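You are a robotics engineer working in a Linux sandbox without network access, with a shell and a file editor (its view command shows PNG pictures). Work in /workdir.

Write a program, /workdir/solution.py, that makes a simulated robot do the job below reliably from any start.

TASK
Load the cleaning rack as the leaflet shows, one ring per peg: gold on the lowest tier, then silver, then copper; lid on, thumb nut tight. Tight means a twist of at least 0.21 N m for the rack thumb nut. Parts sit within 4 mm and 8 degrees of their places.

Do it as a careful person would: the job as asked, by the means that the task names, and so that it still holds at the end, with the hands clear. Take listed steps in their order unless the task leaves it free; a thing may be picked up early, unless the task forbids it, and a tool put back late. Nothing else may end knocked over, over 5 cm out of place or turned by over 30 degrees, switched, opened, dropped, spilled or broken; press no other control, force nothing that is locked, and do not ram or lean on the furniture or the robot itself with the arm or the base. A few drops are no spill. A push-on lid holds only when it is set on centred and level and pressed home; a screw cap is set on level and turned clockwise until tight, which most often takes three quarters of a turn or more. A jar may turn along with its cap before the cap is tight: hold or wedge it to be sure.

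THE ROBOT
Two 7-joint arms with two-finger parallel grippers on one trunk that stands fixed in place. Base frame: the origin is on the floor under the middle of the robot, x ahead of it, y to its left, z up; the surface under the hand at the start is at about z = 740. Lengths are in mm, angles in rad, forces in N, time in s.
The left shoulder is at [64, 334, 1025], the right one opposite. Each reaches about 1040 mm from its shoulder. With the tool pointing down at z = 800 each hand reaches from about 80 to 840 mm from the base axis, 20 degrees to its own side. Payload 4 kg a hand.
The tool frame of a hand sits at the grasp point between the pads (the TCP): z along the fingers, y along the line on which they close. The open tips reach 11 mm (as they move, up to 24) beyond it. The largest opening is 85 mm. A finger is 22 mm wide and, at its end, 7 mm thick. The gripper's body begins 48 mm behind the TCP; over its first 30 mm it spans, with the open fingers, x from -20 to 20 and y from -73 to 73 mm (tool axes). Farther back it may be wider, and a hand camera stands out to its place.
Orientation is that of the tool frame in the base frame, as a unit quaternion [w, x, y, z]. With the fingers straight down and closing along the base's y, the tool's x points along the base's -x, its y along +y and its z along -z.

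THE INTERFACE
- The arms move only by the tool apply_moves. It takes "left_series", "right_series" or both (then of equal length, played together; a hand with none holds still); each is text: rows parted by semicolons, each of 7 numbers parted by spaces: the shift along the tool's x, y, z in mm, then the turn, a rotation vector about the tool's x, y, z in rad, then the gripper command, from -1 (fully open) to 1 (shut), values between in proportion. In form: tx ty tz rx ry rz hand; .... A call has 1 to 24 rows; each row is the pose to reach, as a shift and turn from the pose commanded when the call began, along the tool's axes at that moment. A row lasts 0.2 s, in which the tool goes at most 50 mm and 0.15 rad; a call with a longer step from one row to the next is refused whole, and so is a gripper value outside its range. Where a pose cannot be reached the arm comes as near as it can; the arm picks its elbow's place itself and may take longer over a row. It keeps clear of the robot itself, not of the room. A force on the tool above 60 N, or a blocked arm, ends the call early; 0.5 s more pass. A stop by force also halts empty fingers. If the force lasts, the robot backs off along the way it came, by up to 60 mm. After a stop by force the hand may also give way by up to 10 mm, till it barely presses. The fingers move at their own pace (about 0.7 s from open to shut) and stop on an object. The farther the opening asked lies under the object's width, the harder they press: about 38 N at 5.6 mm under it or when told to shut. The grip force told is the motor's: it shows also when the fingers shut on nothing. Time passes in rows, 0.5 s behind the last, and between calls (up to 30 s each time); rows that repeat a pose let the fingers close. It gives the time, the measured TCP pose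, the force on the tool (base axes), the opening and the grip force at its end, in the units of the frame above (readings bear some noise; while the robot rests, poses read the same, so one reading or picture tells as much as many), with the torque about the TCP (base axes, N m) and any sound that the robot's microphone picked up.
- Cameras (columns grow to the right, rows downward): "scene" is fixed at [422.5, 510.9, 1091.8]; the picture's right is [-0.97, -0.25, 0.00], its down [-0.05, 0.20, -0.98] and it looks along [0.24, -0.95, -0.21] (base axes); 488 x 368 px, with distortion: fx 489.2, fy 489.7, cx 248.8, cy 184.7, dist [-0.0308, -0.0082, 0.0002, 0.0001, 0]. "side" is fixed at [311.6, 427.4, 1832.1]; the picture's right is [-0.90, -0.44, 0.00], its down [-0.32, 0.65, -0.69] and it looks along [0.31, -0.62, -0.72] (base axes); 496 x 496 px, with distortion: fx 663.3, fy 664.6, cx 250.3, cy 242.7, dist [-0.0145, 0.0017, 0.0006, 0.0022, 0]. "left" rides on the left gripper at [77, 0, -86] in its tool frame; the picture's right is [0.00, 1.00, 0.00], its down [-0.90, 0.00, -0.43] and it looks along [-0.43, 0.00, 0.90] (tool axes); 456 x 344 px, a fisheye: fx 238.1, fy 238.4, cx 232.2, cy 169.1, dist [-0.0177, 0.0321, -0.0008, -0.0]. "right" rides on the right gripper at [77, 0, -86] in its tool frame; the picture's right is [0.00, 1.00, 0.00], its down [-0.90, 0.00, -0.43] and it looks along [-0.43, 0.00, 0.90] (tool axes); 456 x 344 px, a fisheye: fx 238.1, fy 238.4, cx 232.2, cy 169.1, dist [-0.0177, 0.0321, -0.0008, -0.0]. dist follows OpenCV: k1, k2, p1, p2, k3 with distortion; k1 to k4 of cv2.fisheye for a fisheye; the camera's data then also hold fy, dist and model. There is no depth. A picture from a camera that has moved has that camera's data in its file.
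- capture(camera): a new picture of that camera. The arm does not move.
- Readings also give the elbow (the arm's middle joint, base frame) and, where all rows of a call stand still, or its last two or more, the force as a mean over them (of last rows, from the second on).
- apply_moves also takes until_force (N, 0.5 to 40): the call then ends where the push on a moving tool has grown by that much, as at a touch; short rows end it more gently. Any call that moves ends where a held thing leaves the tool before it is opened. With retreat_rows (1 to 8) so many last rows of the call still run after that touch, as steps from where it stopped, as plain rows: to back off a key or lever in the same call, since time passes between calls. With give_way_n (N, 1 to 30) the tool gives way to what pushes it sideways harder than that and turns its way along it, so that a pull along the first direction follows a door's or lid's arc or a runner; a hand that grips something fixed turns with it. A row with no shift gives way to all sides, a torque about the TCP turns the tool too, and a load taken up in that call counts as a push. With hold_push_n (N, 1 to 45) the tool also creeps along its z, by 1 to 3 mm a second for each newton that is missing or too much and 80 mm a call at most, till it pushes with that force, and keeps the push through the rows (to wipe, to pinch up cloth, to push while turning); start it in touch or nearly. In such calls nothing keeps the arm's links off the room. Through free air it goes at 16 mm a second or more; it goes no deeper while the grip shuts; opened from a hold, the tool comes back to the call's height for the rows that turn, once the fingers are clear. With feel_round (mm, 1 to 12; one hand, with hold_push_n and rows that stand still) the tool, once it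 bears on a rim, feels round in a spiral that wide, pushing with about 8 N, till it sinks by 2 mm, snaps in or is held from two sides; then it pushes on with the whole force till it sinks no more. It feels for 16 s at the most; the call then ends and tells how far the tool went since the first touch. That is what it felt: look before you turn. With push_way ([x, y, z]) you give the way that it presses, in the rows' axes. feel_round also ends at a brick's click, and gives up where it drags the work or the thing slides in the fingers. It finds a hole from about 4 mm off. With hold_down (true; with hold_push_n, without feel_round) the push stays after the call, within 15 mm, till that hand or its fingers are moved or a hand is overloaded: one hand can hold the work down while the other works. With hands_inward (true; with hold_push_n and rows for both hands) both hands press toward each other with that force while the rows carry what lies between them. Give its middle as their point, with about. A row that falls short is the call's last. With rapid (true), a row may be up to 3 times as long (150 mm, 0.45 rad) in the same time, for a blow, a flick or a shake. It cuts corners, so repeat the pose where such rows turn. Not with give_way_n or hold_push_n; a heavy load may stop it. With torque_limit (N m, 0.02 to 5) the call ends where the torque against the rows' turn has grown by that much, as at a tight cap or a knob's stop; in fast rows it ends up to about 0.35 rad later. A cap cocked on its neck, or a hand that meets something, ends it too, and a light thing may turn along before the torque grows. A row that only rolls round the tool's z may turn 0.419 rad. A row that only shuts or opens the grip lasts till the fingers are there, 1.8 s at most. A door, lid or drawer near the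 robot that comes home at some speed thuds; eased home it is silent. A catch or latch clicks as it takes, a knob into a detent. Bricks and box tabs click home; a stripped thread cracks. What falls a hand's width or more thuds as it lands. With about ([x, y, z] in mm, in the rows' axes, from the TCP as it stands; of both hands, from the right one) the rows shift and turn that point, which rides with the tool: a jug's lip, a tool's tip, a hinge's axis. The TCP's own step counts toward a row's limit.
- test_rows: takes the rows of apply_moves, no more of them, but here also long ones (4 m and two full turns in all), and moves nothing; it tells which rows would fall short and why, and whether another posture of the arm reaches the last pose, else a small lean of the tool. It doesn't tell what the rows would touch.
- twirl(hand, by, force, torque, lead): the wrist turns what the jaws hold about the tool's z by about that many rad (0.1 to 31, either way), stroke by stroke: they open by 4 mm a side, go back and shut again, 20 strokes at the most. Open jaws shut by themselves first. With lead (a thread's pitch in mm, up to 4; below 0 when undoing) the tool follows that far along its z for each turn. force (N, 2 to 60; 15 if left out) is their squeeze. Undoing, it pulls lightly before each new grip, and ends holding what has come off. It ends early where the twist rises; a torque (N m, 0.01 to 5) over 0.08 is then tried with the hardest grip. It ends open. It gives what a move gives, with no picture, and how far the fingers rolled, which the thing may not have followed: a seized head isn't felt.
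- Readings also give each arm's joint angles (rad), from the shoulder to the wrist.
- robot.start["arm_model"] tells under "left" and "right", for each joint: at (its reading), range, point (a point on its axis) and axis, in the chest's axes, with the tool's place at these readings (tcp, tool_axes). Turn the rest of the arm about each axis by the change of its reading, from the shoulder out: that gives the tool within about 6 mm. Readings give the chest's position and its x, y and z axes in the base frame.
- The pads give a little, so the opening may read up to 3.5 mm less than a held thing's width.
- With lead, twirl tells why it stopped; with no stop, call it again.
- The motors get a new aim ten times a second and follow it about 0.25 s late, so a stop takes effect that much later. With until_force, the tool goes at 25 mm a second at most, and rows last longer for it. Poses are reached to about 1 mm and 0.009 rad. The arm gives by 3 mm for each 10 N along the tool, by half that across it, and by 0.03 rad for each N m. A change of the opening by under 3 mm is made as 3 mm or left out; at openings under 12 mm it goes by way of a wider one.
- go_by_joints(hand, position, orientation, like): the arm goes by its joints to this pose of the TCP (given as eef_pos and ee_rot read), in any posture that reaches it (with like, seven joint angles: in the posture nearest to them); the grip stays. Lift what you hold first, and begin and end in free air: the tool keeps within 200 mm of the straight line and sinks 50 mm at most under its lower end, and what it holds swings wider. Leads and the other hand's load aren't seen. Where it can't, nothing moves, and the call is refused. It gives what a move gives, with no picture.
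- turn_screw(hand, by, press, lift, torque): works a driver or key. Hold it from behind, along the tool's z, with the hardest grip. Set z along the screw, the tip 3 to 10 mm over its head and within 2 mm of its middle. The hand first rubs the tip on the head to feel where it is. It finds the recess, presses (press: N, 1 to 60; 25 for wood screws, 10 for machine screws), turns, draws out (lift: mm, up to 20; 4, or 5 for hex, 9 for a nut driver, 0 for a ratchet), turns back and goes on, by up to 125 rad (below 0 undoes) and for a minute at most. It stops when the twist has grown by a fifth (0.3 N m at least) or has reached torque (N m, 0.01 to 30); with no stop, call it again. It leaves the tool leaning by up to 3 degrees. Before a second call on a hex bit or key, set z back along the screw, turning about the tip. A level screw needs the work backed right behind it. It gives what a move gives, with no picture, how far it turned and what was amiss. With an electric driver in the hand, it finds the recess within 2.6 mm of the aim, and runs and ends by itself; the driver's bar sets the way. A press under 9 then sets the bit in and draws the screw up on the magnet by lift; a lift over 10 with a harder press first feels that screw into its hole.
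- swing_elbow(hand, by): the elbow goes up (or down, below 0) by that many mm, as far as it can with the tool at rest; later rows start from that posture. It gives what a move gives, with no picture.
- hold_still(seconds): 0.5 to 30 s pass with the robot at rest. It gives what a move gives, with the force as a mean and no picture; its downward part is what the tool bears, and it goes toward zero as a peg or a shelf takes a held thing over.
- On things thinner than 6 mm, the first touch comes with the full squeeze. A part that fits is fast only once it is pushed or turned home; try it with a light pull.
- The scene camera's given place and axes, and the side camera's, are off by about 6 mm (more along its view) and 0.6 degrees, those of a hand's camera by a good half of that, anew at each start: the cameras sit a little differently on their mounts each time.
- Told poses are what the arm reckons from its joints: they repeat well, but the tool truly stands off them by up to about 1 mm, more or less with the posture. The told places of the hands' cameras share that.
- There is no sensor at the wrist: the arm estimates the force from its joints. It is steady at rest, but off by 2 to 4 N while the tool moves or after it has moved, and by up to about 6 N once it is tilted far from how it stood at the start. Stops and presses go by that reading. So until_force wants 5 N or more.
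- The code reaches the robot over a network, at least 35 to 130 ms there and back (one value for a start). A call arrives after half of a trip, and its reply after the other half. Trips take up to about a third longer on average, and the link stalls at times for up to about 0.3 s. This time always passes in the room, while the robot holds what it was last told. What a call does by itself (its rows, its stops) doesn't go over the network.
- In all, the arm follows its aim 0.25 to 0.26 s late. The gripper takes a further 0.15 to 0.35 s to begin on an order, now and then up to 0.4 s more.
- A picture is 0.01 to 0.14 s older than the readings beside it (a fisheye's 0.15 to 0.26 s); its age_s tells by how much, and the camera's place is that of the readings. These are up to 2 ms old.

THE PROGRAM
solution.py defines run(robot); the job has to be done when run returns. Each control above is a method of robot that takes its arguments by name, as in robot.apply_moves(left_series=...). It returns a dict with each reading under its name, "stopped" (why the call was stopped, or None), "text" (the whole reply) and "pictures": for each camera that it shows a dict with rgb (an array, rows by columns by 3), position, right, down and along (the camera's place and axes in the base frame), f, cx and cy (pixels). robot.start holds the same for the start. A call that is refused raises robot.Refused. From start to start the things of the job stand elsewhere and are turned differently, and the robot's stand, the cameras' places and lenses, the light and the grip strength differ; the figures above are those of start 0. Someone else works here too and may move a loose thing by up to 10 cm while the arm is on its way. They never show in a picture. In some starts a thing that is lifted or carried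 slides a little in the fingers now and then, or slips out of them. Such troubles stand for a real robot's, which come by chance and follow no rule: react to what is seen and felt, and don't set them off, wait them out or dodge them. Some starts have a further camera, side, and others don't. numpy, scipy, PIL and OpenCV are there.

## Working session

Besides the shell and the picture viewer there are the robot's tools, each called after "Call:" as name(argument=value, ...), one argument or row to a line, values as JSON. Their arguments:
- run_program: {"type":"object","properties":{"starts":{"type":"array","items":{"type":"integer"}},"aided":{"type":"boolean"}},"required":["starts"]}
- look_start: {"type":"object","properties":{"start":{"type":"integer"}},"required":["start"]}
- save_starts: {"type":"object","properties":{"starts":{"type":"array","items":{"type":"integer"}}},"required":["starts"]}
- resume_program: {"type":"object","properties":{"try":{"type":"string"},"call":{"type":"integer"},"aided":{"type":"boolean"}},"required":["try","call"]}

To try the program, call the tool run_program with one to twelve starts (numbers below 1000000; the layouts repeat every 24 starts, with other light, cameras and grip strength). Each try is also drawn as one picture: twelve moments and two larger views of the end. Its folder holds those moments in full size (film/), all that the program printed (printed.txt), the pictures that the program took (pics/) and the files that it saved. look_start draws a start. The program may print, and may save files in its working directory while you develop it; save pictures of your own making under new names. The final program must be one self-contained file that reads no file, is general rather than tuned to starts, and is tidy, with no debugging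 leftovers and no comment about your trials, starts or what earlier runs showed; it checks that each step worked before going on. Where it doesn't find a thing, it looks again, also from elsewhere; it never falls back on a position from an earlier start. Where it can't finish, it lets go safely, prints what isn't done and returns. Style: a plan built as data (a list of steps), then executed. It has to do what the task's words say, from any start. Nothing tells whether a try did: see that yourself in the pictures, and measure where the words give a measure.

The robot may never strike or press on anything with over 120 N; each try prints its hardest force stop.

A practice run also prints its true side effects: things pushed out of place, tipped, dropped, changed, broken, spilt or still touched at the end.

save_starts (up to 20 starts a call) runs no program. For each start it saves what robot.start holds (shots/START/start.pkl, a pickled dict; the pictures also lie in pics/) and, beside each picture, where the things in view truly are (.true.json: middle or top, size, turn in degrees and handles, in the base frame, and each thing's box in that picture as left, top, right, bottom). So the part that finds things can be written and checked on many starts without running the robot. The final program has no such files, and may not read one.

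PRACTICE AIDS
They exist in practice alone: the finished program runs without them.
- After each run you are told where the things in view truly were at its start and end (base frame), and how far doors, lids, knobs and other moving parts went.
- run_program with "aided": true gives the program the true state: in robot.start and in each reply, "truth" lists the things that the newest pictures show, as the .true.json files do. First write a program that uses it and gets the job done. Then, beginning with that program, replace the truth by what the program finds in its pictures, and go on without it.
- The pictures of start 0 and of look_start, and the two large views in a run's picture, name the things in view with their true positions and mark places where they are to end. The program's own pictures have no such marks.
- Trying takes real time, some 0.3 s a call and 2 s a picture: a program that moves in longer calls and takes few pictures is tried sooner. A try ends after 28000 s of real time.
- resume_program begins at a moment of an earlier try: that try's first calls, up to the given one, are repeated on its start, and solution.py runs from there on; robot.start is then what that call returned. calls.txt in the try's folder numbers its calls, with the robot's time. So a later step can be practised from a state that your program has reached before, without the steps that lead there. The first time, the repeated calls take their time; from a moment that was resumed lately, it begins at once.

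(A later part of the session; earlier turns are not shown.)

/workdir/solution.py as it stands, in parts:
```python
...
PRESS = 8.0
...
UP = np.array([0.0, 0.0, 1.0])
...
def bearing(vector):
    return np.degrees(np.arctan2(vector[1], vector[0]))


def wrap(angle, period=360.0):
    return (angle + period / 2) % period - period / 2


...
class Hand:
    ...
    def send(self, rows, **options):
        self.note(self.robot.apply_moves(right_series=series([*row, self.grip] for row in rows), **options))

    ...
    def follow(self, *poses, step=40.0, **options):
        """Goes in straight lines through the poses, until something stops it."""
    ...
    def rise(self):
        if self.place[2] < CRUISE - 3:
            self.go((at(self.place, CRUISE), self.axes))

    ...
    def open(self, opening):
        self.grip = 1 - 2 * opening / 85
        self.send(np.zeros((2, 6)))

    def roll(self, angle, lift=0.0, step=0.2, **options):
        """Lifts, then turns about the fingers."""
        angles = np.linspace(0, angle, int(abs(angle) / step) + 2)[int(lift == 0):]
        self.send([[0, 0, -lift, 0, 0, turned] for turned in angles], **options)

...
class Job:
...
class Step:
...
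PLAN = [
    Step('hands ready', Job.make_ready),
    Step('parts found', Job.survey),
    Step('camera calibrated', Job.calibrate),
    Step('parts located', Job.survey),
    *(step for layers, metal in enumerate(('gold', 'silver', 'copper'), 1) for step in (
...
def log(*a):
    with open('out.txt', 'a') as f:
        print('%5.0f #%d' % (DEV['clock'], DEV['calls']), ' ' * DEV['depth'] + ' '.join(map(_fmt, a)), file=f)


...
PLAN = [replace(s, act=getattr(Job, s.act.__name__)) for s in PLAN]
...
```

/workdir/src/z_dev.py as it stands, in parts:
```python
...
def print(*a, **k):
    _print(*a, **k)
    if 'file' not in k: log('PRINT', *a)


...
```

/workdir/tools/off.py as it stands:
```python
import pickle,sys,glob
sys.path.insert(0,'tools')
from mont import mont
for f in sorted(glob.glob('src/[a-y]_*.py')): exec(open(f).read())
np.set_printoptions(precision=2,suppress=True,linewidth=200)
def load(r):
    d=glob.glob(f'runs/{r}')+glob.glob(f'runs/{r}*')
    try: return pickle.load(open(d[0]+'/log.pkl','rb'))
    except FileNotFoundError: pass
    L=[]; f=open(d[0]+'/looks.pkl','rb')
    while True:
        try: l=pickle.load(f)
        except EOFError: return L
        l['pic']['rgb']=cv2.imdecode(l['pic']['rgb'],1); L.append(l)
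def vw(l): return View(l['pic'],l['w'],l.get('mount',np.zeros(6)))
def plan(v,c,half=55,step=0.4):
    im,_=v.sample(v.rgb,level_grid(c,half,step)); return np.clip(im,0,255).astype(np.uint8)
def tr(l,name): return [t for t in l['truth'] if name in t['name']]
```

```bash
cd /workdir && cat tools/t18.py | head -30; for r in runs/0[34]*; do [ -f $r/moves.txt ] && grep -q "tighten turns" $r/out.txt && echo "${r:5} grip $(grep ' tighten n 2' $r/moves.txt | awk '{for(i=1;i<=NF;i++) if($i=="w" && $(i+1)<33) print $(i+2)}' | sort -n | awk '{a[NR]=$1} END{print a[int((NR+1)/2)]}') $(grep 'tighten turns' $r/out.txt | tail -1 | cut -c12-)"; done | sort -k3 -n | head -70
```

```text
exec(open('tools/off.py').read())
import glob
for r in sys.argv[1:]:
    L=load(r); out=[]
    for l in L:
        T={t['name']:t for t in l['truth']}
        n=T.get('rack thumb nut'); s=T.get('cleaning rack stand')
        if n and s and n['centre'][2]>860 and np.hypot(*(np.array(n['centre'])-s['centre'])[:2])<2 and n['centre'][2]<882:
            v=(l['call'],n['foot_top_z'][0],round((n['yaw']-s['yaw'])%360,1),s['yaw'])
            if not out or abs(out[-1][2]-v[2])>0.6: out.append(v)
    print(r,out)
044_start3022 grip 20.8 tighten turns 6.17 tightness 0.33
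037_start1025 grip 21.7 tighten turns 6.12 tightness 0.33
044_start3016 grip 22.7 tighten turns 6.11 tightness 0.29
044_start3000 grip 22.8 tighten turns 6.11 tightness 0.27
037_start1016 grip 23.7 tighten turns 6.09 tightness 0.33
044_start3010 grip 23.7 tighten turns 6.41 tightness 0.27
037_start1019 grip 23.9 tighten turns 6.13 tightness 0.27
037_start1009 grip 25.7 tighten turns 6.36 tightness 0.33
037_start1008 grip 26.9 tighten turns 6.75 tightness 0.32
030_start5 grip 27.8 tighten turns 6.85 tightness 0.27
039_start1200 grip 28.7 tighten turns 6.08 tightness 0.34
037_start1021 grip 28.8 tighten turns 6.10 tightness 0.34
037_start1013 grip 28.9 tighten turns 6.17 tightness 0.32
030_start1 grip 29.7 tighten turns 6.09 tightness 0.27
044_start3020 grip 29.8 tighten turns 6.08 tightness 0.28
037_start1023 grip 30.7 tighten turns 6.10 tightness 0.32
039_start1220 grip 32.8 tighten turns 6.24 tightness 0.31
037_start1015 grip 33.8 tighten turns 6.13 tightness 0.36
044_start3006 grip 33.9 tighten turns 6.11 tightness 0.34
037_start1017 grip 34.8 tighten turns 6.14 tightness 0.28
043_start2030 grip 35.6 tighten turns 6.11 tightness 0.35
030_start16 grip 35.7 tighten turns 6.11 tightness 0.32
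043_start2026 grip 35.9 tighten turns 6.08 tightness 0.28
030_start22 grip 37.7 tighten turns 6.15 tightness 0.32
044_start3018 grip 38.8 tighten turns 6.10 tightness 0.33
038_start1012 grip 39.7 tighten turns 6.11 tightness 0.31
037_start1012 grip 40.0 tighten turns 6.09 tightness 0.34
044_start3008 grip 40.9 tighten turns 6.10 tightness 0.32
044_start3002 grip 41.7 tighten turns 6.08 tightness 0.32
044_start3012 grip 42.7 tighten turns 6.10 tightness 0.33
037_start1011 grip 42.9 tighten turns 6.08 tightness 0.36
043_start2018 grip 44.7 tighten turns 6.11 tightness 0.35
044_start3014 grip 44.7 tighten turns 6.09 tightness 0.34
```

```bash
cd /workdir && python3 tools/build.py && cat >> solution.py <<'E'

def _rel(job):
    r = job.robot.capture(camera='right')
    T = {t['name']: t for t in r['truth']}
    n, s = T['rack thumb nut'], T['cleaning rack stand']
    return wrap(n['yaw'] - s['yaw']), s['yaw'], n['foot_top_z'][0]

def _mz(job, n=5):
    v = []
    for _ in range(n):
        job.hand.send(np.zeros((1, 6))); v.append(job.hand.twist)
    return v

def _probe(job):
    hand = job.hand
    hand.grip = 1.0
    log('start', _rel(job), _mz(job, 8))
    hand.roll(np.radians(35), hold_push_n=PRESS)
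    for k in range(24):
        hand.roll(np.radians(3), hold_push_n=PRESS)
        v = [hand.twist] + _mz(job, 5)
        log('h', bearing(hand.axes[:, 0]), 'z', hand.place[2], _rel(job), 'mean', np.mean(v), v)
    hand.open(45)
    v = _mz(job, 10); log('open', _rel(job), np.mean(v), v)

def RESUME(job):
    PLAN[:] = [Step('probe', _probe)]
    job.withdraw = lambda: None
E
sed -n 443,452p runs/050_start73114/calls.txt; sed -n 64,72p runs/053_start73114/calls.txt
```

```text
dev 1287 lines
443 900.1 s apply_moves
444 901.6 s apply_moves
445 902.5 s apply_moves
446 903.3 s apply_moves
447 904.3 s apply_moves
448 905.1 s apply_moves
449 906.1 s apply_moves
450 907.1 s apply_moves
451 908.0 s apply_moves
452 908.9 s apply_moves
64 126.6 s apply_moves
65 128.4 s apply_moves
66 129.4 s apply_moves
67 131.3 s apply_moves
68 131.4 s capture
69 133.8 s apply_moves
70 134.0 s capture
71 135.7 s apply_moves
72 141.8 s apply_moves
```

Call:
resume_program(
  try="053_start73114",
  call=450,
  aided=true,
)

```text
start 73114: the program crashed; ended at 906 s after 0 calls; force stops 0; side effects: rr knob is still touched; picture: runs/054_start73114/film.png
truly, at the start (base frame, mm): cleaning rack stand middle [722.0, -375.0, 807.0], turned -140.0 degrees; peg tier middle [560.0, -605.0, 756.0], turned 54.0 degrees; plain gold ring middle [640.0, -178.0, 760.0], turned -90.0 degrees; plain gold ring middle [695.0, -282.0, 760.0], turned -90.0 degrees; plain gold ring middle [750.0, -230.0, 760.0], turned -90.0 degrees; peg tier middle [705.0, -545.0, 756.0], turned -65.0 degrees; plain silver ring middle [640.0, -230.0, 760.0], turned -90.0 degrees; plain silver ring middle [695.0, -178.0, 760.0], turned -90.0 degrees; plain silver ring middle [750.0, -282.0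, 760.0], turned -90.0 degrees; peg tier middle [820.0, -545.0, 756.0], turned -40.0 degrees; plain copper ring middle [640.0, -282.0, 760.0], turned -90.0 degrees; plain copper ring middle [695.0, -230.0, 760.0], turned -90.0 degrees; plain copper ring middle [750.0, -178.0, 760.0], turned -90.0 degrees; rack lid middle [587.0, -404.0, 749.0], turned -96.0 degrees; rack thumb nut middle [547.0, -273.0, 749.0], turned -131.0 degrees; rouge bar middle [585.0, -65.0, 767.0], turned -96.0 degrees
truly, at the end (base frame, mm): cleaning rack stand middle [727.0, -373.0, 807.0], turned -144.0 degrees; peg tier middle [727.0, -374.0, 829.0], turned -37.0 degrees; plain gold ring middle [716.0, -345.0, 759.0], turned -154.0 degrees; plain gold ring middle [759.0, -378.0, 759.0], turned 79.0 degrees; plain gold ring middle [709.0, -398.0, 759.0], turned -38.0 degrees; peg tier middle [728.0, -373.0, 767.0], turned -158.0 degrees; plain silver ring middle [717.0, -344.0, 790.0], turned -149.0 degrees; plain silver ring middle [759.0, -378.0, 790.0], turned 87.0 degrees; plain silver ring middle [709.0, -398.0, 790.0], turned 6.0 degrees; peg tier middle [728.0, -373.0, 798.0], turned -158.0 degrees; plain copper ring middle [709.0, -399.0, 821.0], turned -82.0 degrees; plain copper ring middle [759.0, -378.0, 821.0], turned 86.0 degrees; plain copper ring middle [716.0, -346.0, 821.0], turned 158.0 degrees; rack lid middle [727.0, -374.0, 853.0], turned -98.0 degrees; rack thumb nut middle [727.0, -373.0, 871.0], turned -121.0 degrees; rack leaflet middle [996.0, -374.0, 873.0], turned -91.0 degrees
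Traceback (most recent call last):
  File "solution.py", line 1257, in run
    _run(Proxy(robot))
    ~~~~^^^^^^^^^^^^^^
  File "solution.py", line 1107, in run
    while undone and carry_out(job, undone[0]):
                     ~~~~~~~~~^^^^^^^^^^^^^^^^
  File "solution.py", line 1245, in carry_out
    pickle.dump((step.goal, DEV['calls'], {k: ([vars(p) for p in v] if k == 'loose' else vars(v) if isinstance(v, Part) else v) for k, v in vars(job).items() if k not in ('robot', 'hand')}, job.hand.mount, job.hand.grip), f)
    ~~~~~~~~~~~^^^^^^^^^^^^^^^^^^^^^^^^^^^^^^^^^^^^^^^^^^^^^^^^^^^^^^^^^^^^^^^^^^^^^^^^^^^^^^^^^^^^^^^^^^^^^^^^^^^^^^^^^^^^^^^^^^^^^^^^^^^^^^^^^^^^^^^^^^^^^^^^^^^^^^^^^^^^^^^^^^^^^^^^^^^^^^^^^^^^^^^^^^^^^^^^^^^^^^^^^^^^^^^^^
AttributeError: Can't get local object 'RESUME.<locals>.<lambda>'
```

```bash
cd /workdir && cut -c1-170 runs/054_start73114/out.txt
```

```text
    0 #0 == probe
    0 #0 CRASH Traceback (most recent call last):
  File "solution.py", line 1257, in run
    _run(Proxy(robot))
    ~~~~^^^^^^^^^^^^^^
  File "solution.py", line 1107, in run
    while undone and carry_out(job, undone[0]):
                     ~~~~~~~~~^^^^^^^^^^^^^^^^
  File "solution.py", line 1245, in carry_out
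    pickle.dump((step.goal, DEV['calls'], {k: ([vars(p) for p in v] if k == 'loose' else vars(v) if isinstance(v, Part) else v) for k, v in vars(job).items() if k not in 
    ~~~~~~~~~~~^^^^^^^^^^^^^^^^^^^^^^^^^^^^^^^^^^^^^^^^^^^^^^^^^^^^^^^^^^^^^^^^^^^^^^^^^^^^^^^^^^^^^^^^^^^^^^^^^^^^^^^^^^^^^^^^^^^^^^^^^^^^^^^^^^^^^^^^^^^^^^^^^^^^^^^^^^^
AttributeError: Can't get local object 'RESUME.<locals>.<lambda>'
```

```bash
cd /workdir && sed -i 's/    job.withdraw = lambda: None/    Job.withdraw = lambda j: None/' solution.py && cp solution.py /tmp/probe1.py
```

```text
(no output)
```

Call:
resume_program(
  try="053_start73114",
  call=450,
  aided=true,
)

```text
start 73114: the program ran to its end; ended at 1051 s after 190 calls; force stops 0; side effects: none; picture: runs/055_start73114/film.png
truly, at the start (base frame, mm): cleaning rack stand middle [722.0, -375.0, 807.0], turned -140.0 degrees; peg tier middle [560.0, -605.0, 756.0], turned 54.0 degrees; plain gold ring middle [640.0, -178.0, 760.0], turned -90.0 degrees; plain gold ring middle [695.0, -282.0, 760.0], turned -90.0 degrees; plain gold ring middle [750.0, -230.0, 760.0], turned -90.0 degrees; peg tier middle [705.0, -545.0, 756.0], turned -65.0 degrees; plain silver ring middle [640.0, -230.0, 760.0], turned -90.0 degrees; plain silver ring middle [695.0, -178.0, 760.0], turned -90.0 degrees; plain silver ring middle [750.0, -282.0, 760.0], turned -90.0 degrees; peg tier middle [820.0, -545.0, 756.0], turned -40.0 degrees; plain copper ring middle [640.0, -282.0, 760.0], turned -90.0 degrees; plain copper ring middle [695.0, -230.0, 760.0], turned -90.0 degrees; plain copper ring middle [750.0, -178.0, 760.0], turned -90.0 degrees; rack lid middle [587.0, -404.0, 749.0], turned -96.0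 degrees; rack thumb nut middle [547.0, -273.0, 749.0], turned -131.0 degrees; rouge bar middle [585.0, -65.0, 767.0], turned -96.0 degrees
truly, at the end (base frame, mm): cleaning rack stand middle [728.0, -374.0, 807.0], turned -146.0 degrees; peg tier middle [728.0, -374.0, 829.0], turned -39.0 degrees; plain gold ring middle [717.0, -345.0, 759.0], turned -156.0 degrees; plain gold ring middle [760.0, -379.0, 759.0], turned 77.0 degrees; plain gold ring middle [709.0, -397.0, 759.0], turned -40.0 degrees; peg tier middle [728.0, -374.0, 767.0], turned -160.0 degrees; plain silver ring middle [718.0, -344.0, 790.0], turned -152.0 degrees; plain silver ring middle [760.0, -379.0, 790.0], turned 84.0 degrees; plain silver ring middle [709.0, -398.0, 790.0], turned 4.0 degrees; peg tier middle [728.0, -374.0, 798.0], turned -161.0 degrees; plain copper ring middle [708.0, -399.0, 821.0], turned -84.0 degrees; plain copper ring middle [759.0, -379.0, 821.0], turned 83.0 degrees; plain copper ring middle [718.0, -346.0, 821.0], turned 155.0 degrees; rack lid middle [728.0, -374.0, 853.0], turned -100.0 degrees; rack thumb nut middle [728.0, -374.0, 871.0], turned -171.0 degrees; rack leaflet middle [996.0, -374.0, 873.0], turned -91.0 degrees
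The rack is loaded and the nut took 0.00 N m.
```

```bash
cd /workdir && cut -c1-170 runs/055_start73114/out.txt
```

```text
    0 #0 == probe
  913 #9 start (23.00, -144.00, 862.00) (0.09, 0.07, 0.03, 0.03, 0.02, 0.07, 0.06, 0.06)
  920 #17 h 41.22 z 883.90 (-14.00, -144.00, 862.00) mean 0.22 (0.35, 0.25, 0.21, 0.20, 0.19, 0.14)
  925 #24 h 38.17 z 883.70 (-17.00, -144.00, 862.00) mean 0.06 (0.21, 0.08, 0.07, 0.01, 0.00, -0.01)
  930 #31 h 35.17 z 883.70 (-19.00, -144.00, 862.00) mean 0.12 (0.28, 0.14, 0.10, 0.08, 0.06, 0.08)
  935 #38 h 32.16 z 883.50 (-21.00, -144.00, 862.00) mean 0.23 (0.34, 0.28, 0.22, 0.18, 0.19, 0.19)
  941 #45 h 29.18 z 883.20 (-21.00, -144.00, 862.00) mean 0.01 (0.09, 0.03, 0.03, 0.00, -0.02, -0.06)
  946 #52 h 26.01 z 882.80 (-21.00, -144.00, 862.00) mean 0.06 (0.15, 0.08, 0.07, 0.05, 0.01, -0.02)
  951 #59 h 22.96 z 882.50 (-21.00, -144.00, 862.00) mean -0.01 (0.08, 0.05, 0.02, -0.10, -0.05, -0.06)
  956 #66 h 20.04 z 882.20 (-21.00, -144.00, 862.00) mean 0.28 (0.33, 0.28, 0.28, 0.27, 0.27, 0.27)
  962 #73 h 17.14 z 882.00 (-21.00, -144.00, 862.00) mean 0.17 (0.24, 0.24, 0.13, 0.15, 0.15, 0.11)
  967 #80 h 14.25 z 881.50 (-22.00, -144.00, 862.00) mean 0.26 (0.36, 0.28, 0.24, 0.23, 0.23, 0.22)
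  972 #87 h 11.25 z 881.30 (-21.00, -145.00, 862.00) mean 0.19 (0.33, 0.19, 0.17, 0.15, 0.14, 0.14)
  978 #94 h 8.26 z 881.10 (-22.00, -145.00, 862.00) mean 0.13 (0.33, 0.13, 0.10, 0.07, 0.06, 0.08)
  983 #101 h 5.39 z 881.00 (-24.00, -145.00, 862.00) mean 0.16 (0.27, 0.18, 0.16, 0.13, 0.12, 0.12)
  988 #108 h 2.18 z 880.80 (-24.00, -145.00, 862.00) mean 0.29 (0.34, 0.35, 0.30, 0.26, 0.25, 0.22)
  993 #115 h -0.69 z 880.40 (-24.00, -145.00, 862.00) mean 0.19 (0.26, 0.22, 0.20, 0.17, 0.15, 0.16)
  999 #122 h -3.78 z 880.00 (-24.00, -145.00, 862.00) mean 0.11 (0.20, 0.15, 0.10, 0.09, 0.05, 0.07)
 1004 #129 h -6.88 z 879.70 (-25.00, -145.00, 862.00) mean 0.18 (0.27, 0.24, 0.15, 0.13, 0.17, 0.11)
 1009 #136 h -9.87 z 879.60 (-25.00, -145.00, 862.00) mean 0.07 (0.17, 0.11, 0.06, 0.07, 0.00, 0.01)
 1014 #143 h -12.74 z 879.30 (-25.00, -145.00, 862.00) mean 0.42 (0.51, 0.44, 0.40, 0.40, 0.39, 0.38)
 1020 #150 h -15.74 z 879.10 (-25.00, -145.00, 862.00) mean 0.18 (0.31, 0.24, 0.17, 0.12, 0.11, 0.10)
 1025 #157 h -18.64 z 878.90 (-26.00, -145.00, 862.00) mean 0.14 (0.26, 0.17, 0.13, 0.12, 0.07, 0.07)
 1030 #164 h -21.79 z 878.60 (-26.00, -145.00, 862.00) mean 0.21 (0.30, 0.25, 0.21, 0.17, 0.14, 0.18)
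 1035 #171 h -24.82 z 878.10 (-26.00, -145.00, 862.00) mean 0.08 (0.18, 0.12, 0.09, 0.06, 0.01, 0.03)
 1040 #178 h -27.88 z 877.80 (-25.00, -146.00, 862.00) mean 0.12 (0.18, 0.13, 0.11, 0.13, 0.09, 0.07)
 1051 #190 open (-25.00, -146.00, 862.00) 0.02 (0.02, 0.02, 0.02, 0.02, 0.02, 0.02, 0.03, 0.03, 0.02, 0.01)
 1051 #190 PRINT The rack is loaded and the nut took 0.00 N m.
 1051 #190 END looks 26 cpu 0.66
```

```bash
cd /workdir && cat > tools/t33.py <<'E'
import re,glob,numpy as np,os
rows=[]
for r in sorted(glob.glob('runs/0[34]*')):
    if not os.path.exists(r+'/moves.txt') or 'tighten turns' not in open(r+'/out.txt').read(): continue
    T=0; strokes=0; last=None; seq=[]; idle=[]
    for l in open(r+'/moves.txt'):
        tag=l.split()[2]
        if tag not in('stroke','tighten'): continue
        q=[int(x) for x in re.search(r' q \[(.*?)\]',l).group(1).split()]
        mz=float(re.search(r'mz (\S+)',l).group(1)); z=float(re.search(r'\[(.*?)\]',l).group(1).split()[2]); g=float(re.search(r' w \S+ (\S+)',l).group(1))
        if tag=='stroke' and last is not None:
            d=last-q[6]; T+=d
            if d>0: seq.append((T,mz,z,strokes,g))
        else:
            idle.append(mz); strokes+=1
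        last=q[6]
    s=np.array(seq); s[:,1]-=np.mean(idle)
    rows.append((r,s))
import matplotlib; matplotlib.use('Agg'); import matplotlib.pyplot as plt
A=np.vstack([s[s[:,0]<2260] for r,s in rows])
for lo in range(2000,2240,8):
    m=(A[:,0]>=lo)&(A[:,0]<lo+8)
    if m.sum(): print(lo,m.sum(),'%.3f +- %.3f'%(A[m,1].mean(),A[m,1].std()/np.sqrt(m.sum())),'sd %.2f'%A[m,1].std())
E
python3 tools/t33.py 2>&1 | tail -35
```

```text
Traceback (most recent call last):
  File "/workdir/tools/t33.py", line 17, in <module>
    s=np.array(seq); s[:,1]-=np.mean(idle)
                     ~^^^^^
IndexError: too many indices for array: array is 1-dimensional, but 2 were indexed
```

```bash
cd /workdir && sed -i 's/^    s=np.array(seq)/    if not seq: continue\n    s=np.array(seq)/; /^import matplotlib/d' tools/t33.py && python3 tools/t33.py 2>&1 | tail -35
```

```text
Traceback (most recent call last):
  File "/workdir/tools/t33.py", line 20, in <module>
    A=np.vstack([s[s[:,0]<2260] for r,s in rows])
ValueError: need at least one array to concatenate
```

```bash
cd /workdir && tail -48 runs/044_start3014/moves.txt | sed -e "s/{'hold_push_n': 8.0}//" | cut -c1-150
```

```text
 814.0 #406 tighten n 2 [ 740.2 -343.2  881.5] h -132 l 0 q [  -1   61    1   37   -1   82 -131] f [-1.7  0.2  6.9] mz -0.12 w 30.4 44.4   
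 815.7 #407 tighten n 2 [ 740.2 -343.3  881.5] h -132 l 0 q [  -1   61    2   37   -1   82 -131] f [-0.6 -0.3 -0.9] mz -0.11 w 45.5 0.0   
 821.0 #408 tighten n 13 [ 739.3 -344.1  883.9] h 131 l 0 q [-13  66 -48  36  43  88 117] f [-1.9 -0.4 -0.2] mz -0.17 w 45.5 0.1   
 822.5 #409 tighten n 2 [ 739.7 -343.   883.4] h 131 l 0 q [-12  66 -48  35  43  88 117] f [1.6 0.  0.2] mz -0.12 w 29.9 45.0   
 823.8 #410 tighten n 4 [ 739.7 -342.9  883.4] h 131 l 0 q [-12  66 -47  35  43  88 117] f [ 0.  -0.5  8.5] mz -0.09 w 29.9 44.6   
 828.3 #411 tighten n 14 [ 740.1 -343.3  882.7] h -20 l 0 q [ -7  62 -22  36  19  84 -27] f [-1.4 -0.1  6.4] mz -0.06 w 29.9 45.2   
 829.1 #412 tighten n 1 [ 740.1 -343.4  882.7] h -29 l 0 q [ -7  62 -20  36  18  83 -35] f [-1.   0.5  7.7] mz -0.26 w 29.9 43.7   
 829.9 #413 tighten n 1 [ 740.1 -343.4  882.6] h -39 l 0 q [ -6  62 -18  36  16  83 -45] f [-3.7 -0.1  7.4] mz -0.12 w 29.9 45.2   
 830.8 #414 tighten n 1 [ 740.1 -343.5  882.5] h -49 l 0 q [ -6  62 -17  36  15  83 -54] f [-1.9  0.9  8.5] mz 0.03 w 29.9 44.7   
 831.6 #415 tighten n 1 [ 740.  -343.5  882.5] h -59 l 0 q [ -5  61 -15  36  13  83 -63] f [-3.   0.1 10.7] mz -0.07 w 29.9 44.4   
 832.3 #416 tighten n 1 [ 740.1 -343.5  882.5] h -61 l 0 q [ -5  61 -14  36  13  83 -65] f [-2.2  0.5  7.4] mz -0.16 w 29.9 44.8   
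 833.1 #417 tighten n 1 [ 740.  -343.6  882.5] h -70 l 0 q [ -5  61 -13  36  11  83 -74] f [-2.8 -0.5  6.4] mz -0.14 w 29.9 45.4   
 833.9 #418 tighten n 1 [ 740.  -343.6  882.4] h -80 l 0 q [ -4  61 -11  37  10  83 -83] f [-2.1  0.1  8.4] mz -0.09 w 29.9 44.6   
 834.7 #419 tighten n 1 [ 739.9 -343.6  882.4] h -90 l 0 q [ -4  61  -9  37   8  82 -93] f [-2.1 -1.   7.6] mz 0.14 w 29.9 44.9   
 835.4 #420 tighten n 1 [ 739.9 -343.6  882.4] h -92 l 0 q [ -4  61  -9  37   8  82 -95] f [-1.3 -0.3  8.8] mz 0.06 w 29.9 45.3   
 836.2 #421 tighten n 1 [ 739.9 -343.6  882.4] h -94 l 0 q [ -4  61  -8  37   7  82 -96] f [-2.1  0.6  7.8] mz 0.02 w 29.9 44.5   
 837.0 #422 tighten n 1 [ 739.8 -343.7  882.3] h -96 l 0 q [ -3  61  -8  37   7  82 -98] f [-1.1 -0.4  7. ] mz 0.03 w 29.9 44.9   
 837.8 #423 tighten n 1 [ 739.8 -343.7  882.3] h -98 l 0 q [  -3   61   -8   37    7   82 -100] f [-0.4 -0.7  8.2] mz 0.0 w 29.9 44.7   
 838.5 #424 tighten n 1 [ 739.8 -343.6  882.3] h -100 l 0 q [  -3   61   -7   37    6   82 -102] f [ 0.4 -0.6  8. ] mz 0.02 w 29.9 45.3   
 839.2 #425 tighten n 1 [ 739.8 -343.7  882.2] h -102 l 1 q [  -3   61   -7   37    6   82 -104] f [-0.5  0.8  8.4] mz 0.0 w 29.9 44.3   
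 840.0 #426 tighten n 1 [ 739.8 -343.7  882.2] h -104 l 0 q [  -3   61   -6   37    6   82 -106] f [-2.2  1.   7.9] mz -0.03 w 29.9 44.6   
 840.7 #427 tighten n 1 [ 739.8 -343.6  882.2] h -106 l 0 q [  -3   61   -6   37    5   82 -107] f [-1.4 -0.2  6.9] mz -0.07 w 29.9 45.3   
 841.5 #428 tighten n 1 [ 739.8 -343.7  882.2] h -116 l 0 q [  -3   61   -4   37    4   82 -117] f [-2.5 -0.3  8.9] mz -0.11 w 29.9 44.9   
 842.4 #429 tighten n 1 [ 739.7 -343.6  882.3] h -126 l 0 q [  -2   61   -2   37    2   82 -126] f [-1.2  0.7  7.2] mz -0.08 w 29.9 45.2   
 843.2 #430 tighten n 1 [ 739.6 -343.6  882.3] h -135 l 0 q [  -1   61   -1   37    0   82 -135] f [-1.5  0.6  7.6] mz -0.23 w 29.9 45.1   
 845.0 #431 tighten n 2 [ 739.6 -343.6  882.3] h -135 l 0 q [  -1   60    0   37    0   82 -135] f [-0.2 -0.6  0.1] mz -0.24 w 45.2 0.0   
 850.4 #432 tighten n 13 [ 738.7 -343.6  883.1] h 132 l 0 q [-12  65 -45  36  40  87 118] f [ 0.2 -0.3 -0.6] mz -0.07 w 45.2 0.1   
 852.2 #433 tighten n 2 [ 739.6 -343.3  883. ] h 131 l 0 q [-12  66 -45  35  40  87 118] f [2.4 0.6 0.1] mz -0.11 w 29.6 44.9   
 853.5 #434 tighten n 4 [ 739.8 -343.1  882.8] h 131 l 0 q [-12  66 -45  35  40  87 118] f [1.3 0.2 8.1] mz -0.14 w 29.6 44.9   
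 854.3 #435 tighten n 1 [ 739.8 -343.2  882.8] h 122 l 0 q [-11  66 -43  35  39  87 109] f [0.7 0.9 7.3] mz -0.04 w 29.6 45.1   
 855.1 #436 tighten n 1 [ 739.8 -343.1  882.7] h 112 l 0 q [-11  65 -42  35  37  87 100] f [ 0.5 -0.9  7. ] mz -0.08 w 29.6 44.8   
 855.9 #437 tighten n 1 [ 739.8 -343.1  882.7] h 102 l 0 q [-11  65 -40  35  36  87  91] f [ 1.  -1.1  8.1] mz -0.05 w 29.6 45.0   
 856.8 #438 tighten n 1 [ 739.8 -343.1  882.7] h 92 l 0 q [-10  65 -38  35  34  86  81] f [-0.4 -1.1  9.6] mz -0.23 w 29.6 44.3   
 857.6 #439 tighten n 1 [ 739.9 -343.1  882.7] h 83 l 0 q [-10  65 -37  35  33  86  72] f [ 0.7 -1.6  7.5] mz -0.1 w 29.6 44.4   
 858.4 #440 tighten n 1 [ 739.9 -343.2  882.6] h 73 l 0 q [-10  64 -35  35  31  86  63] f [ 0.1 -0.2  7.2] mz -0.15 w 29.6 44.6   
 859.2 #441 tighten n 1 [ 739.9 -343.2  882.6] h 64 l 0 q [-10  64 -34  35  30  85  54] f [ 0.7 -0.6  7.9] mz -0.08 w 29.6 45.0   
 860.0 #442 tighten n 1 [ 739.8 -343.2  882.5] h 54 l 0 q [ -9  64 -32  36  28  85  44] f [0.2 0.2 8.1] mz 0.03 w 29.6 45.1   
 860.7 #443 tighten n 1 [ 739.8 -343.2  882.5] h 52 l 0 q [ -9  63 -32  36  28  85  43] f [-0.4 -0.3  8.4] mz 0.11 w 29.6 45.2   
 861.6 #444 tighten n 1 [ 739.8 -343.2  882.5] h 50 l 0 q [ -9  63 -31  36  28  84  41] f [-0.2 -0.7  7. ] mz 0.14 w 29.6 45.1   
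 862.3 #445 tighten n 1 [ 739.9 -343.2  882.5] h 48 l 0 q [ -9  63 -31  36  28  85  39] f [-1.8  0.   8.2] mz 0.11 w 29.6 44.8   
 863.0 #446 tighten n 1 [ 739.9 -343.2  882.5] h 46 l 0 q [ -9  63 -31  36  27  85  37] f [-1.1 -0.4  6.6] mz 0.22 w 29.6 45.1   
 863.8 #447 tighten n 1 [ 739.8 -343.1  882.3] h 44 l 0 q [ -9  63 -30  36  27  84  35] f [ 0.  -1.5  7.5] mz 0.36 w 29.9 44.4   
 865.8 #448 tighten n 2 [ 739.8 -343.   882.3] h 44 l 0 q [ -9  63 -30  36  27  84  35] f [ 0.9 -1.4 -0.5] mz -0.04 w 45.2 0.0   
 866.9 #449 tighten n 3 [ 739.4 -343.6  938.7] h 44 l 0 q [ -7  62 -30  26  26  94  37] f [-1.  -0.7  0.7] mz -0.19 w 45.2 0.2   
 867.8 #450 tighten n 2 [ 740.2 -343.2  945. ] h 44 l 0 q [ -6  62 -29  25  26  95  37] f [-0.5 -1.2 -0.6] mz -0.22 w 45.2 0.0   
 870.0 #451 inspect n 8 [ 680.4 -343.   944.7] h 0 l 12 q [-14  41 -25  71  19  60 -12] f [ 0.6 -0.4  0.4] mz -0.1 w 45.2 0.1   
 871.5 #453 withdraw n 2 [ 680.6 -343.1  945. ] h 0 l 12 q [-14  41 -25  71  19  60 -12] f [ 0.8 -0.4  0.4] mz -0.09 w 59.3 0.0   
 872.9 #454 withdraw n 4 [ 579.8 -349.6  999.4] h 1 l 25 q [-25  18 -29 102  15  37 -11] f [-0.4 -1.6  0. ] mz -0.07 w 59.3 0.1   
```

```bash
cd /workdir && cat > tools/t33.py <<'E'
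import re,glob,numpy as np,os
rows=[]
for r in sorted(glob.glob('runs/0[345]*')):
    if not os.path.exists(r+'/moves.txt') or 'tighten turns' not in open(r+'/out.txt').read(): continue
    T=0; last=None; seq=[]; idle=[]
    for l in open(r+'/moves.txt'):
        if l.split()[2] not in('stroke','tighten'): continue
        h=float(re.search(r' h (\S+)',l).group(1))
        mz=float(re.search(r'mz (\S+)',l).group(1)); z=float(re.search(r'\[(.*?)\]',l).group(1).split()[2]); g=float(re.search(r' w \S+ (\S+)',l).group(1))
        if 'hold_push' in l:
            d=(last-h+20)%360-20; T+=d
            if d>0.5: seq.append((T,mz,z,g))
        else: idle.append(mz)
        last=h
    if not seq: continue
    s=np.array(seq); s[:,1]-=np.mean(idle)
    rows.append((r,s)); 
A=np.vstack([s[s[:,0]<2260] for r,s in rows if s[0,3]>30]); print(len(rows))
for lo in range(2100,2240,4):
    m=(A[:,0]>=lo)&(A[:,0]<lo+4)
    if m.sum(): print(lo,m.sum(),'%.3f +- %.3f'%(A[m,1].mean(),A[m,1].std()/np.sqrt(m.sum())),'sd %.2f'%A[m,1].std())
for r,s in rows:
    k=s[(s[:,0]>2165)&(s[:,0]<2300)]
    print(r[5:],'%.0f'%s[0,3],' '.join('%d:%.0f'%(a-2100,100*b) for a,b in k[:22,:2]))
E
python3 tools/t33.py 2>&1 | tail -75
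```

```text
34
2100 8 0.004 +- 0.024 sd 0.07
2104 12 0.052 +- 0.013 sd 0.04
2108 3 0.076 +- 0.034 sd 0.06
2112 13 0.040 +- 0.023 sd 0.08
2116 3 0.076 +- 0.005 sd 0.01
2120 14 0.009 +- 0.020 sd 0.07
2124 5 0.064 +- 0.015 sd 0.03
2128 5 0.010 +- 0.027 sd 0.06
2132 14 0.054 +- 0.020 sd 0.07
2136 1 0.092 +- 0.000 sd 0.00
2140 14 0.051 +- 0.017 sd 0.06
2144 6 0.150 +- 0.036 sd 0.09
2148 8 0.112 +- 0.038 sd 0.11
2152 15 0.077 +- 0.020 sd 0.08
2156 9 0.111 +- 0.025 sd 0.07
2160 17 0.086 +- 0.013 sd 0.05
2164 3 0.042 +- 0.029 sd 0.05
2168 12 0.154 +- 0.027 sd 0.09
2172 15 0.177 +- 0.020 sd 0.08
2176 14 0.231 +- 0.016 sd 0.06
2180 33 0.266 +- 0.015 sd 0.08
2184 35 0.281 +- 0.015 sd 0.09
2188 27 0.335 +- 0.016 sd 0.08
2192 23 0.305 +- 0.021 sd 0.10
2196 11 0.311 +- 0.035 sd 0.12
2200 7 0.305 +- 0.055 sd 0.14
2204 6 0.319 +- 0.041 sd 0.10
2208 4 0.381 +- 0.016 sd 0.03
2212 2 0.153 +- 0.081 sd 0.12
2216 2 0.198 +- 0.057 sd 0.08
2220 2 0.368 +- 0.000 sd 0.00
2224 2 0.073 +- 0.053 sd 0.07
2236 2 0.378 +- 0.014 sd 0.02
030_start1 30 66:14 75:20 78:15 79:15 81:17 84:26 85:37 87:35 89:32 91:34
030_start16 35 71:29 72:26 75:16 76:20 79:19 80:15 82:20 84:20 86:20 89:23 90:29 92:24 94:35 96:33 98:37
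030_start22 38 70:2 80:22 90:30 92:23 94:1 103:26 105:35 107:23 109:40 111:35
030_start5 28 70:3 80:-4 89:4 99:21 109:21 111:25 113:25 115:17 117:16 119:12 121:17 123:17 125:22 127:21 129:24 131:20 133:15 135:19 137:13 147:26 148:30 151:23
037_start1008 27 74:2 83:13 93:29 95:36 97:23 99:19 101:18 103:-2 113:19 122:45 125:31 127:24 128:19 131:14 133:2 142:34 144:18 154:24 163:43 165:27 167:10 170:13
037_start1009 26 70:23 72:21 74:21 76:20 78:16 80:6 89:22 91:23 93:27 95:15 97:23 99:22 101:18 103:24 106:17 107:20 110:16 111:20 114:13 116:18 118:21 119:29
037_start1011 43 71:16 81:28 83:26 85:42 87:37 89:52
037_start1012 40 69:11 78:30 80:30 82:32 84:30 86:37 88:43
037_start1013 29 72:10 81:19 83:30 85:37 87:25 89:17 91:30 93:29 95:18 97:20 99:21 101:23 103:13 105:10 115:40 117:32 119:44 121:35
037_start1015 34 66:-3 75:12 85:22 87:34 89:17 91:26 93:30 95:11 97:34 99:8 101:31 103:51 105:15 107:34 109:42
037_start1016 24 73:13 82:20 84:20 86:37 88:42 90:30 92:41
037_start1017 35 72:19 82:12 84:20 85:23 87:32 89:46 92:27 94:36 103:38 105:45 107:39 109:35
037_start1019 24 75:14 77:25 79:26 81:32 83:27 85:17 87:15 89:13 91:11 93:12 95:16 97:25 99:35 101:34 103:33 105:38
037_start1021 29 67:11 69:15 71:12 72:4 82:36 84:18 86:23 88:43 90:25 92:33 94:43
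037_start1023 31 75:19 77:27 79:31 81:28 83:31 85:27 87:30 89:26 91:33 93:31 95:34
037_start1025 22 66:27 68:15 70:-7 80:32 82:25 84:23 85:18 87:18 90:21 91:36 93:16 95:35 97:34 100:40
038_start1012 40 71:24 73:16 75:16 77:20 79:24 81:31 83:31 85:27 87:25 89:31 91:37 93:27 95:38 97:37
039_start1200 28 67:14 69:17 71:17 73:18 75:17 77:18 79:14 81:25 83:22 85:31 87:39 89:53
039_start1220 33 71:16 81:17 83:33 85:6 87:10 97:18 99:20 101:21 103:4 112:27 114:4 116:28 118:12 120:37 122:37 125:-0 126:15 136:40 138:36 140:31 142:32 144:36
043_start2018 45 68:19 70:30 72:31 74:29 76:31 78:29 80:31 82:32 84:26 86:26 88:27 90:36 92:45 94:49
043_start2026 36 72:11 81:41 83:47 86:40 87:33
043_start2030 36 73:4 82:23 85:23 87:18 89:28 90:41 93:39 94:26 96:43
044_start3000 23 73:5 83:14 92:30 94:30 96:32 98:30 100:42
044_start3002 42 72:3 81:36 83:31 85:39 87:31 89:37
044_start3006 34 73:17 76:15 77:11 80:13 81:4 91:26 93:31 95:28 97:23 99:40 101:42
044_start3008 40 72:24 74:22 76:27 78:20 80:36 82:22 84:30 86:24 88:32 90:34 91:32 94:34
044_start3010 24 67:8 77:24 79:6 81:12 90:28 92:24 94:22 96:26 98:26 100:28 103:22 105:14 107:32 108:18 111:16 113:26 115:24 116:2 118:28 120:24 122:42 124:28
044_start3012 43 71:8 81:21 82:29 84:25 86:33 88:27 90:25 92:29 94:43 96:49
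044_start3014 44 69:7 79:18 81:26 83:29 85:26 87:37 89:51
044_start3016 23 66:10 75:20 77:15 79:11 81:16 83:16 85:19 87:20 89:22 91:31 93:30 95:37 97:34 99:34
044_start3018 39 71:21 80:21 82:23 84:20 86:24 88:35 90:39 92:25 94:34
044_start3020 30 71:2 81:29 83:26 85:38 87:48 89:41
044_start3022 20 73:7 82:13 92:20 94:15 96:15 98:11 100:16 102:10 104:20 106:19 108:22 110:21 112:24 114:29 116:29 118:34 120:34 122:38
053_start73114 25 72:8 82:20 84:1 94:18 104:27 106:20 108:26 110:21 111:23 114:39 116:10 118:17 120:39 122:11 124:6 134:11 143:12 153:12 163:35 165:24 174:28 176:12
```

```bash
cd /workdir && python3 tools/build.py && cat >> solution.py <<'E'

def _rel(job, tag):
    r = job.robot.capture(camera='right')
    T = {t['name']: t for t in r['truth']}
    n, s = T.get('rack thumb nut'), T['cleaning rack stand']
    log(tag, 'hand', job.hand.place, 'nut', n and (n['centre'], n['foot_top_z'], n['yaw'], n['tilt']), 'stand', s['centre'], s['foot_top_z'], s['yaw'], s['tilt'])

def _probe(job):
    hand = job.hand
    hand.grip = 1.0
    about = hand.axes.T @ (np.array([738.8, -399.9, 872.]) - hand.place)
    log('about', about)
    _rel(job, 'start')
    down = hand.axes.T @ -UP
    hand.send(np.zeros((3, 6)), hold_push_n=5, push_way=down.tolist())
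    _rel(job, 'pushed')
    down = hand.axes.T @ -UP
    hand.send([[0, 0, 0, *down * a] for a in np.radians(np.linspace(6, 60, 10))], hold_push_n=5, push_way=down.tolist(), about=about.tolist())
    _rel(job, 'turned')
    p = hand.place
    hand.follow((p + 6 * UP, hand.axes), step=2)
    _rel(job, 'pulled')
    hand.follow((p, hand.axes), step=2)
    _rel(job, 'back')
    hand.open(46)
    _rel(job, 'open')
    hand.rise()
    _rel(job, 'risen')

def RESUME(job):
    PLAN[:] = [Step('probe', _probe)]
    Job.withdraw = lambda j: None
E
cp solution.py /tmp/probe2.py
```

```text
dev 1287 lines
```

Call:
resume_program(
  try="050_start893127",
  call=380,
  aided=true,
)

```text
start 893127: the program ran to its end; ended at 738 s after 13 calls; force stops 0; side effects: none; picture: runs/056_start893127/film.png
truly, at the start (base frame, mm): cleaning rack stand middle [743.0, -402.0, 807.0], turned -65.0 degrees; peg tier middle [558.0, -532.0, 756.0], turned 14.0 degrees; plain gold ring middle [640.0, -178.0, 760.0], turned -90.0 degrees; plain gold ring middle [695.0, -282.0, 760.0], turned -86.0 degrees; plain gold ring middle [750.0, -230.0, 760.0], turned -90.0 degrees; peg tier middle [690.0, -552.0, 756.0], turned -73.0 degrees; plain silver ring middle [640.0, -230.0, 760.0], turned -90.0 degrees; plain silver ring middle [695.0, -178.0, 760.0], turned -90.0 degrees; plain silver ring middle [750.0, -282.0, 760.0], turned -90.0 degrees; peg tier middle [820.0, -545.0, 756.0], turned -40.0 degrees; plain copper ring middle [640.0, -282.0, 760.0], turned -90.0 degrees; plain copper ring middle [695.0, -230.0, 760.0], turned -90.0 degrees; plain copper ring middle [749.0, -178.0, 760.0], turned -95.0 degrees; rack lid middle [558.0, -380.0, 749.0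], turned 156.0 degrees; rack thumb nut middle [528.0, -172.0, 749.0], turned 179.0 degrees; transformer cover middle [565.0, -720.0, 766.0], turned -90.0 degrees
truly, at the end (base frame, mm): cleaning rack stand middle [741.0, -400.0, 807.0], turned -70.0 degrees; peg tier middle [741.0, -400.0, 829.0], turned -41.0 degrees; plain gold ring middle [721.0, -423.0, 759.0], turned -89.0 degrees; plain gold ring middle [731.0, -371.0, 759.0], turned -161.0 degrees; peg tier middle [742.0, -400.0, 767.0], turned -161.0 degrees; plain silver ring middle [721.0, -425.0, 790.0], turned -40.0 degrees; plain silver ring middle [773.0, -404.0, 790.0], turned 82.0 degrees; plain silver ring middle [729.0, -371.0, 790.0], turned -157.0 degrees; peg tier middle [741.0, -400.0, 798.0], turned -159.0 degrees; plain copper ring middle [773.0, -405.0, 821.0], turned 33.0 degrees; plain copper ring middle [721.0, -424.0, 821.0], turned -89.0 degrees; plain copper ring middle [731.0, -371.0, 821.0], turned -171.0 degrees; rack lid middle [742.0, -400.0, 853.0], turned 139.0 degrees; rack thumb nut middle [741.0, -400.0, 878.0], turned 93.0 degrees; rack leaflet middle [989.0, -395.0, 873.0], turned -90.0 degrees; ring brush middle [745.0, -65.0, 779.0], turned -90.0 degrees
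The rack is loaded and the nut took 0.00 N m.
```

```bash
cd /workdir && cut -c1-200 runs/056_start893127/out.txt; sed -e 's/ q \[[^]]*\]//' runs/056_start893127/moves.txt | cut -c1-260
```

```text
    0 #0 == probe
    0 #0 about [-12.7   0.2  25.2]
    0 #1 start hand [ 732.4 -399.3  899.5] nut ((740.00, -400.00, 881.00), (872.00, 890.00), 154.00, 1) stand (739.00, -400.00, 807.00) (740.00, 874.00) -67.00 0
  730 #3 pushed hand [ 732.4 -399.3  897.3] nut ((740.00, -400.00, 878.00), (869.00, 888.00), 154.00, 0) stand (739.00, -400.00, 807.00) (740.00, 874.00) -67.00 0
  733 #5 turned hand [ 737.9 -393.3  897. ] nut ((741.00, -400.00, 878.00), (869.00, 887.00), 94.00, 0) stand (741.00, -400.00, 807.00) (740.00, 874.00) -70.00 0
  734 #7 pulled hand [ 737.4 -393.8  897.4] nut ((741.00, -401.00, 878.00), (869.00, 888.00), 93.00, 0) stand (741.00, -400.00, 807.00) (740.00, 875.00) -70.00 0
  735 #9 back hand [ 737.4 -394.   897.4] nut ((741.00, -401.00, 878.00), (869.00, 888.00), 93.00, 0) stand (741.00, -400.00, 807.00) (740.00, 875.00) -70.00 0
  737 #11 open hand [ 737.5 -394.1  898.5] nut ((741.00, -400.00, 878.00), (869.00, 887.00), 93.00, 0) stand (741.00, -400.00, 807.00) (740.00, 874.00) -70.00 0
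  738 #13 risen hand [ 736.9 -394.   945.1] nut ((741.00, -400.00, 878.00), (869.00, 887.00), 93.00, 0) stand (741.00, -400.00, 807.00) (740.00, 874.00) -70.00 0
  738 #13 PRINT The rack is loaded and the nut took 0.00 N m.
  738 #13 END looks 7 cpu 0.12
 730.0 #2 None n 3 [ 732.4 -399.3  897.3] h 0 l 40 f [-2.9  3.2  5. ] mz 0.09 w 30.0 37.3 {'hold_push_n': 5}  
 732.8 #4 None n 10 [ 737.9 -393.3  897. ] h -60 l 40 f [0.4 1.8 7.6] mz 0.07 w 30.0 38.0 {'hold_push_n': 5, 'about': [-12.660917545009351, 0.16983356928106974, 25.24365907465119]}  
 734.1 #6 None n 3 [ 737.4 -393.8  897.4] h -61 l 40 f [3.8 0.8 0.3] mz -0.04 w 30.0 37.1   
 735.0 #8 None n 1 [ 737.4 -394.   897.4] h -61 l 40 f [ 3.1  0.8 -1.2] mz -0.03 w 30.0 37.8   
 736.7 #10 None n 2 [ 737.5 -394.1  898.5] h -61 l 40 f [0.8 1.1 0.6] mz -0.03 w 46.0 0.1   
 738.0 #12 None n 3 [ 736.9 -394.   945.1] h -61 l 40 f [ 1.2 -1.1 -2. ] mz -0.14 w 46.0 0.0   
```

```bash
cd /workdir && python3 - <<'E'
s=open('/tmp/probe2.py').read()
s=s.replace("""    _rel(job, 'pushed')
""","""    _rel(job, 'pushed')
    p = hand.place
    hand.follow((p + 8 * UP, hand.axes), (p + 8 * UP, hand.axes), (p + 8 * UP, hand.axes), step=2)
    _rel(job, 'pulled unturned')
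    hand.send(np.zeros((8, 6)), hold_push_n=5, push_way=down.tolist())
    _rel(job, 'pushed')
""").replace("hand.follow((p + 6 * UP, hand.axes), step=2)","hand.follow((p + 12 * UP, hand.axes), (p + 12 * UP, hand.axes), (p + 12 * UP, hand.axes), step=2)")
open('solution.py','w').write(s)
E
```

```text
(no output)
```

Call:
resume_program(
  try="050_start893127",
  call=380,
  aided=true,
)

```text
start 893127: the program ran to its end; ended at 744 s after 17 calls; force stops 0; side effects: none; picture: runs/057_start893127/film.png
truly, at the start (base frame, mm): cleaning rack stand middle [743.0, -402.0, 807.0], turned -65.0 degrees; peg tier middle [558.0, -532.0, 756.0], turned 14.0 degrees; plain gold ring middle [640.0, -178.0, 760.0], turned -90.0 degrees; plain gold ring middle [695.0, -282.0, 760.0], turned -86.0 degrees; plain gold ring middle [750.0, -230.0, 760.0], turned -90.0 degrees; peg tier middle [690.0, -552.0, 756.0], turned -73.0 degrees; plain silver ring middle [640.0, -230.0, 760.0], turned -90.0 degrees; plain silver ring middle [695.0, -178.0, 760.0], turned -90.0 degrees; plain silver ring middle [750.0, -282.0, 760.0], turned -90.0 degrees; peg tier middle [820.0, -545.0, 756.0], turned -40.0 degrees; plain copper ring middle [640.0, -282.0, 760.0], turned -90.0 degrees; plain copper ring middle [695.0, -230.0, 760.0], turned -90.0 degrees; plain copper ring middle [749.0, -178.0, 760.0], turned -95.0 degrees; rack lid middle [558.0, -380.0, 749.0], turned 156.0 degrees; rack thumb nut middle [528.0, -172.0, 749.0], turned 179.0 degrees; transformer cover middle [565.0, -720.0, 766.0], turned -90.0 degrees
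truly, at the end (base frame, mm): cleaning rack stand middle [741.0, -399.0, 807.0], turned -68.0 degrees; peg tier middle [741.0, -398.0, 829.0], turned -39.0 degrees; plain gold ring middle [722.0, -422.0, 759.0], turned -87.0 degrees; plain gold ring middle [730.0, -370.0, 759.0], turned -159.0 degrees; peg tier middle [741.0, -398.0, 767.0], turned -159.0 degrees; plain silver ring middle [722.0, -424.0, 790.0], turned -38.0 degrees; plain silver ring middle [772.0, -402.0, 790.0], turned 84.0 degrees; plain silver ring middle [728.0, -370.0, 790.0], turned -155.0 degrees; peg tier middle [741.0, -399.0, 798.0], turned -157.0 degrees; plain copper ring middle [773.0, -402.0, 821.0], turned 35.0 degrees; plain copper ring middle [721.0, -423.0, 821.0], turned -87.0 degrees; plain copper ring middle [730.0, -370.0, 821.0], turned -169.0 degrees; rack lid middle [741.0, -399.0, 853.0], turned 141.0 degrees; rack thumb nut middle [741.0, -399.0, 878.0], turned 93.0 degrees; rack leaflet middle [989.0, -395.0, 873.0], turned -90.0 degrees; ring brush middle [745.0, -65.0, 779.0], turned -90.0 degrees
The rack is loaded and the nut took 0.00 N m.
```

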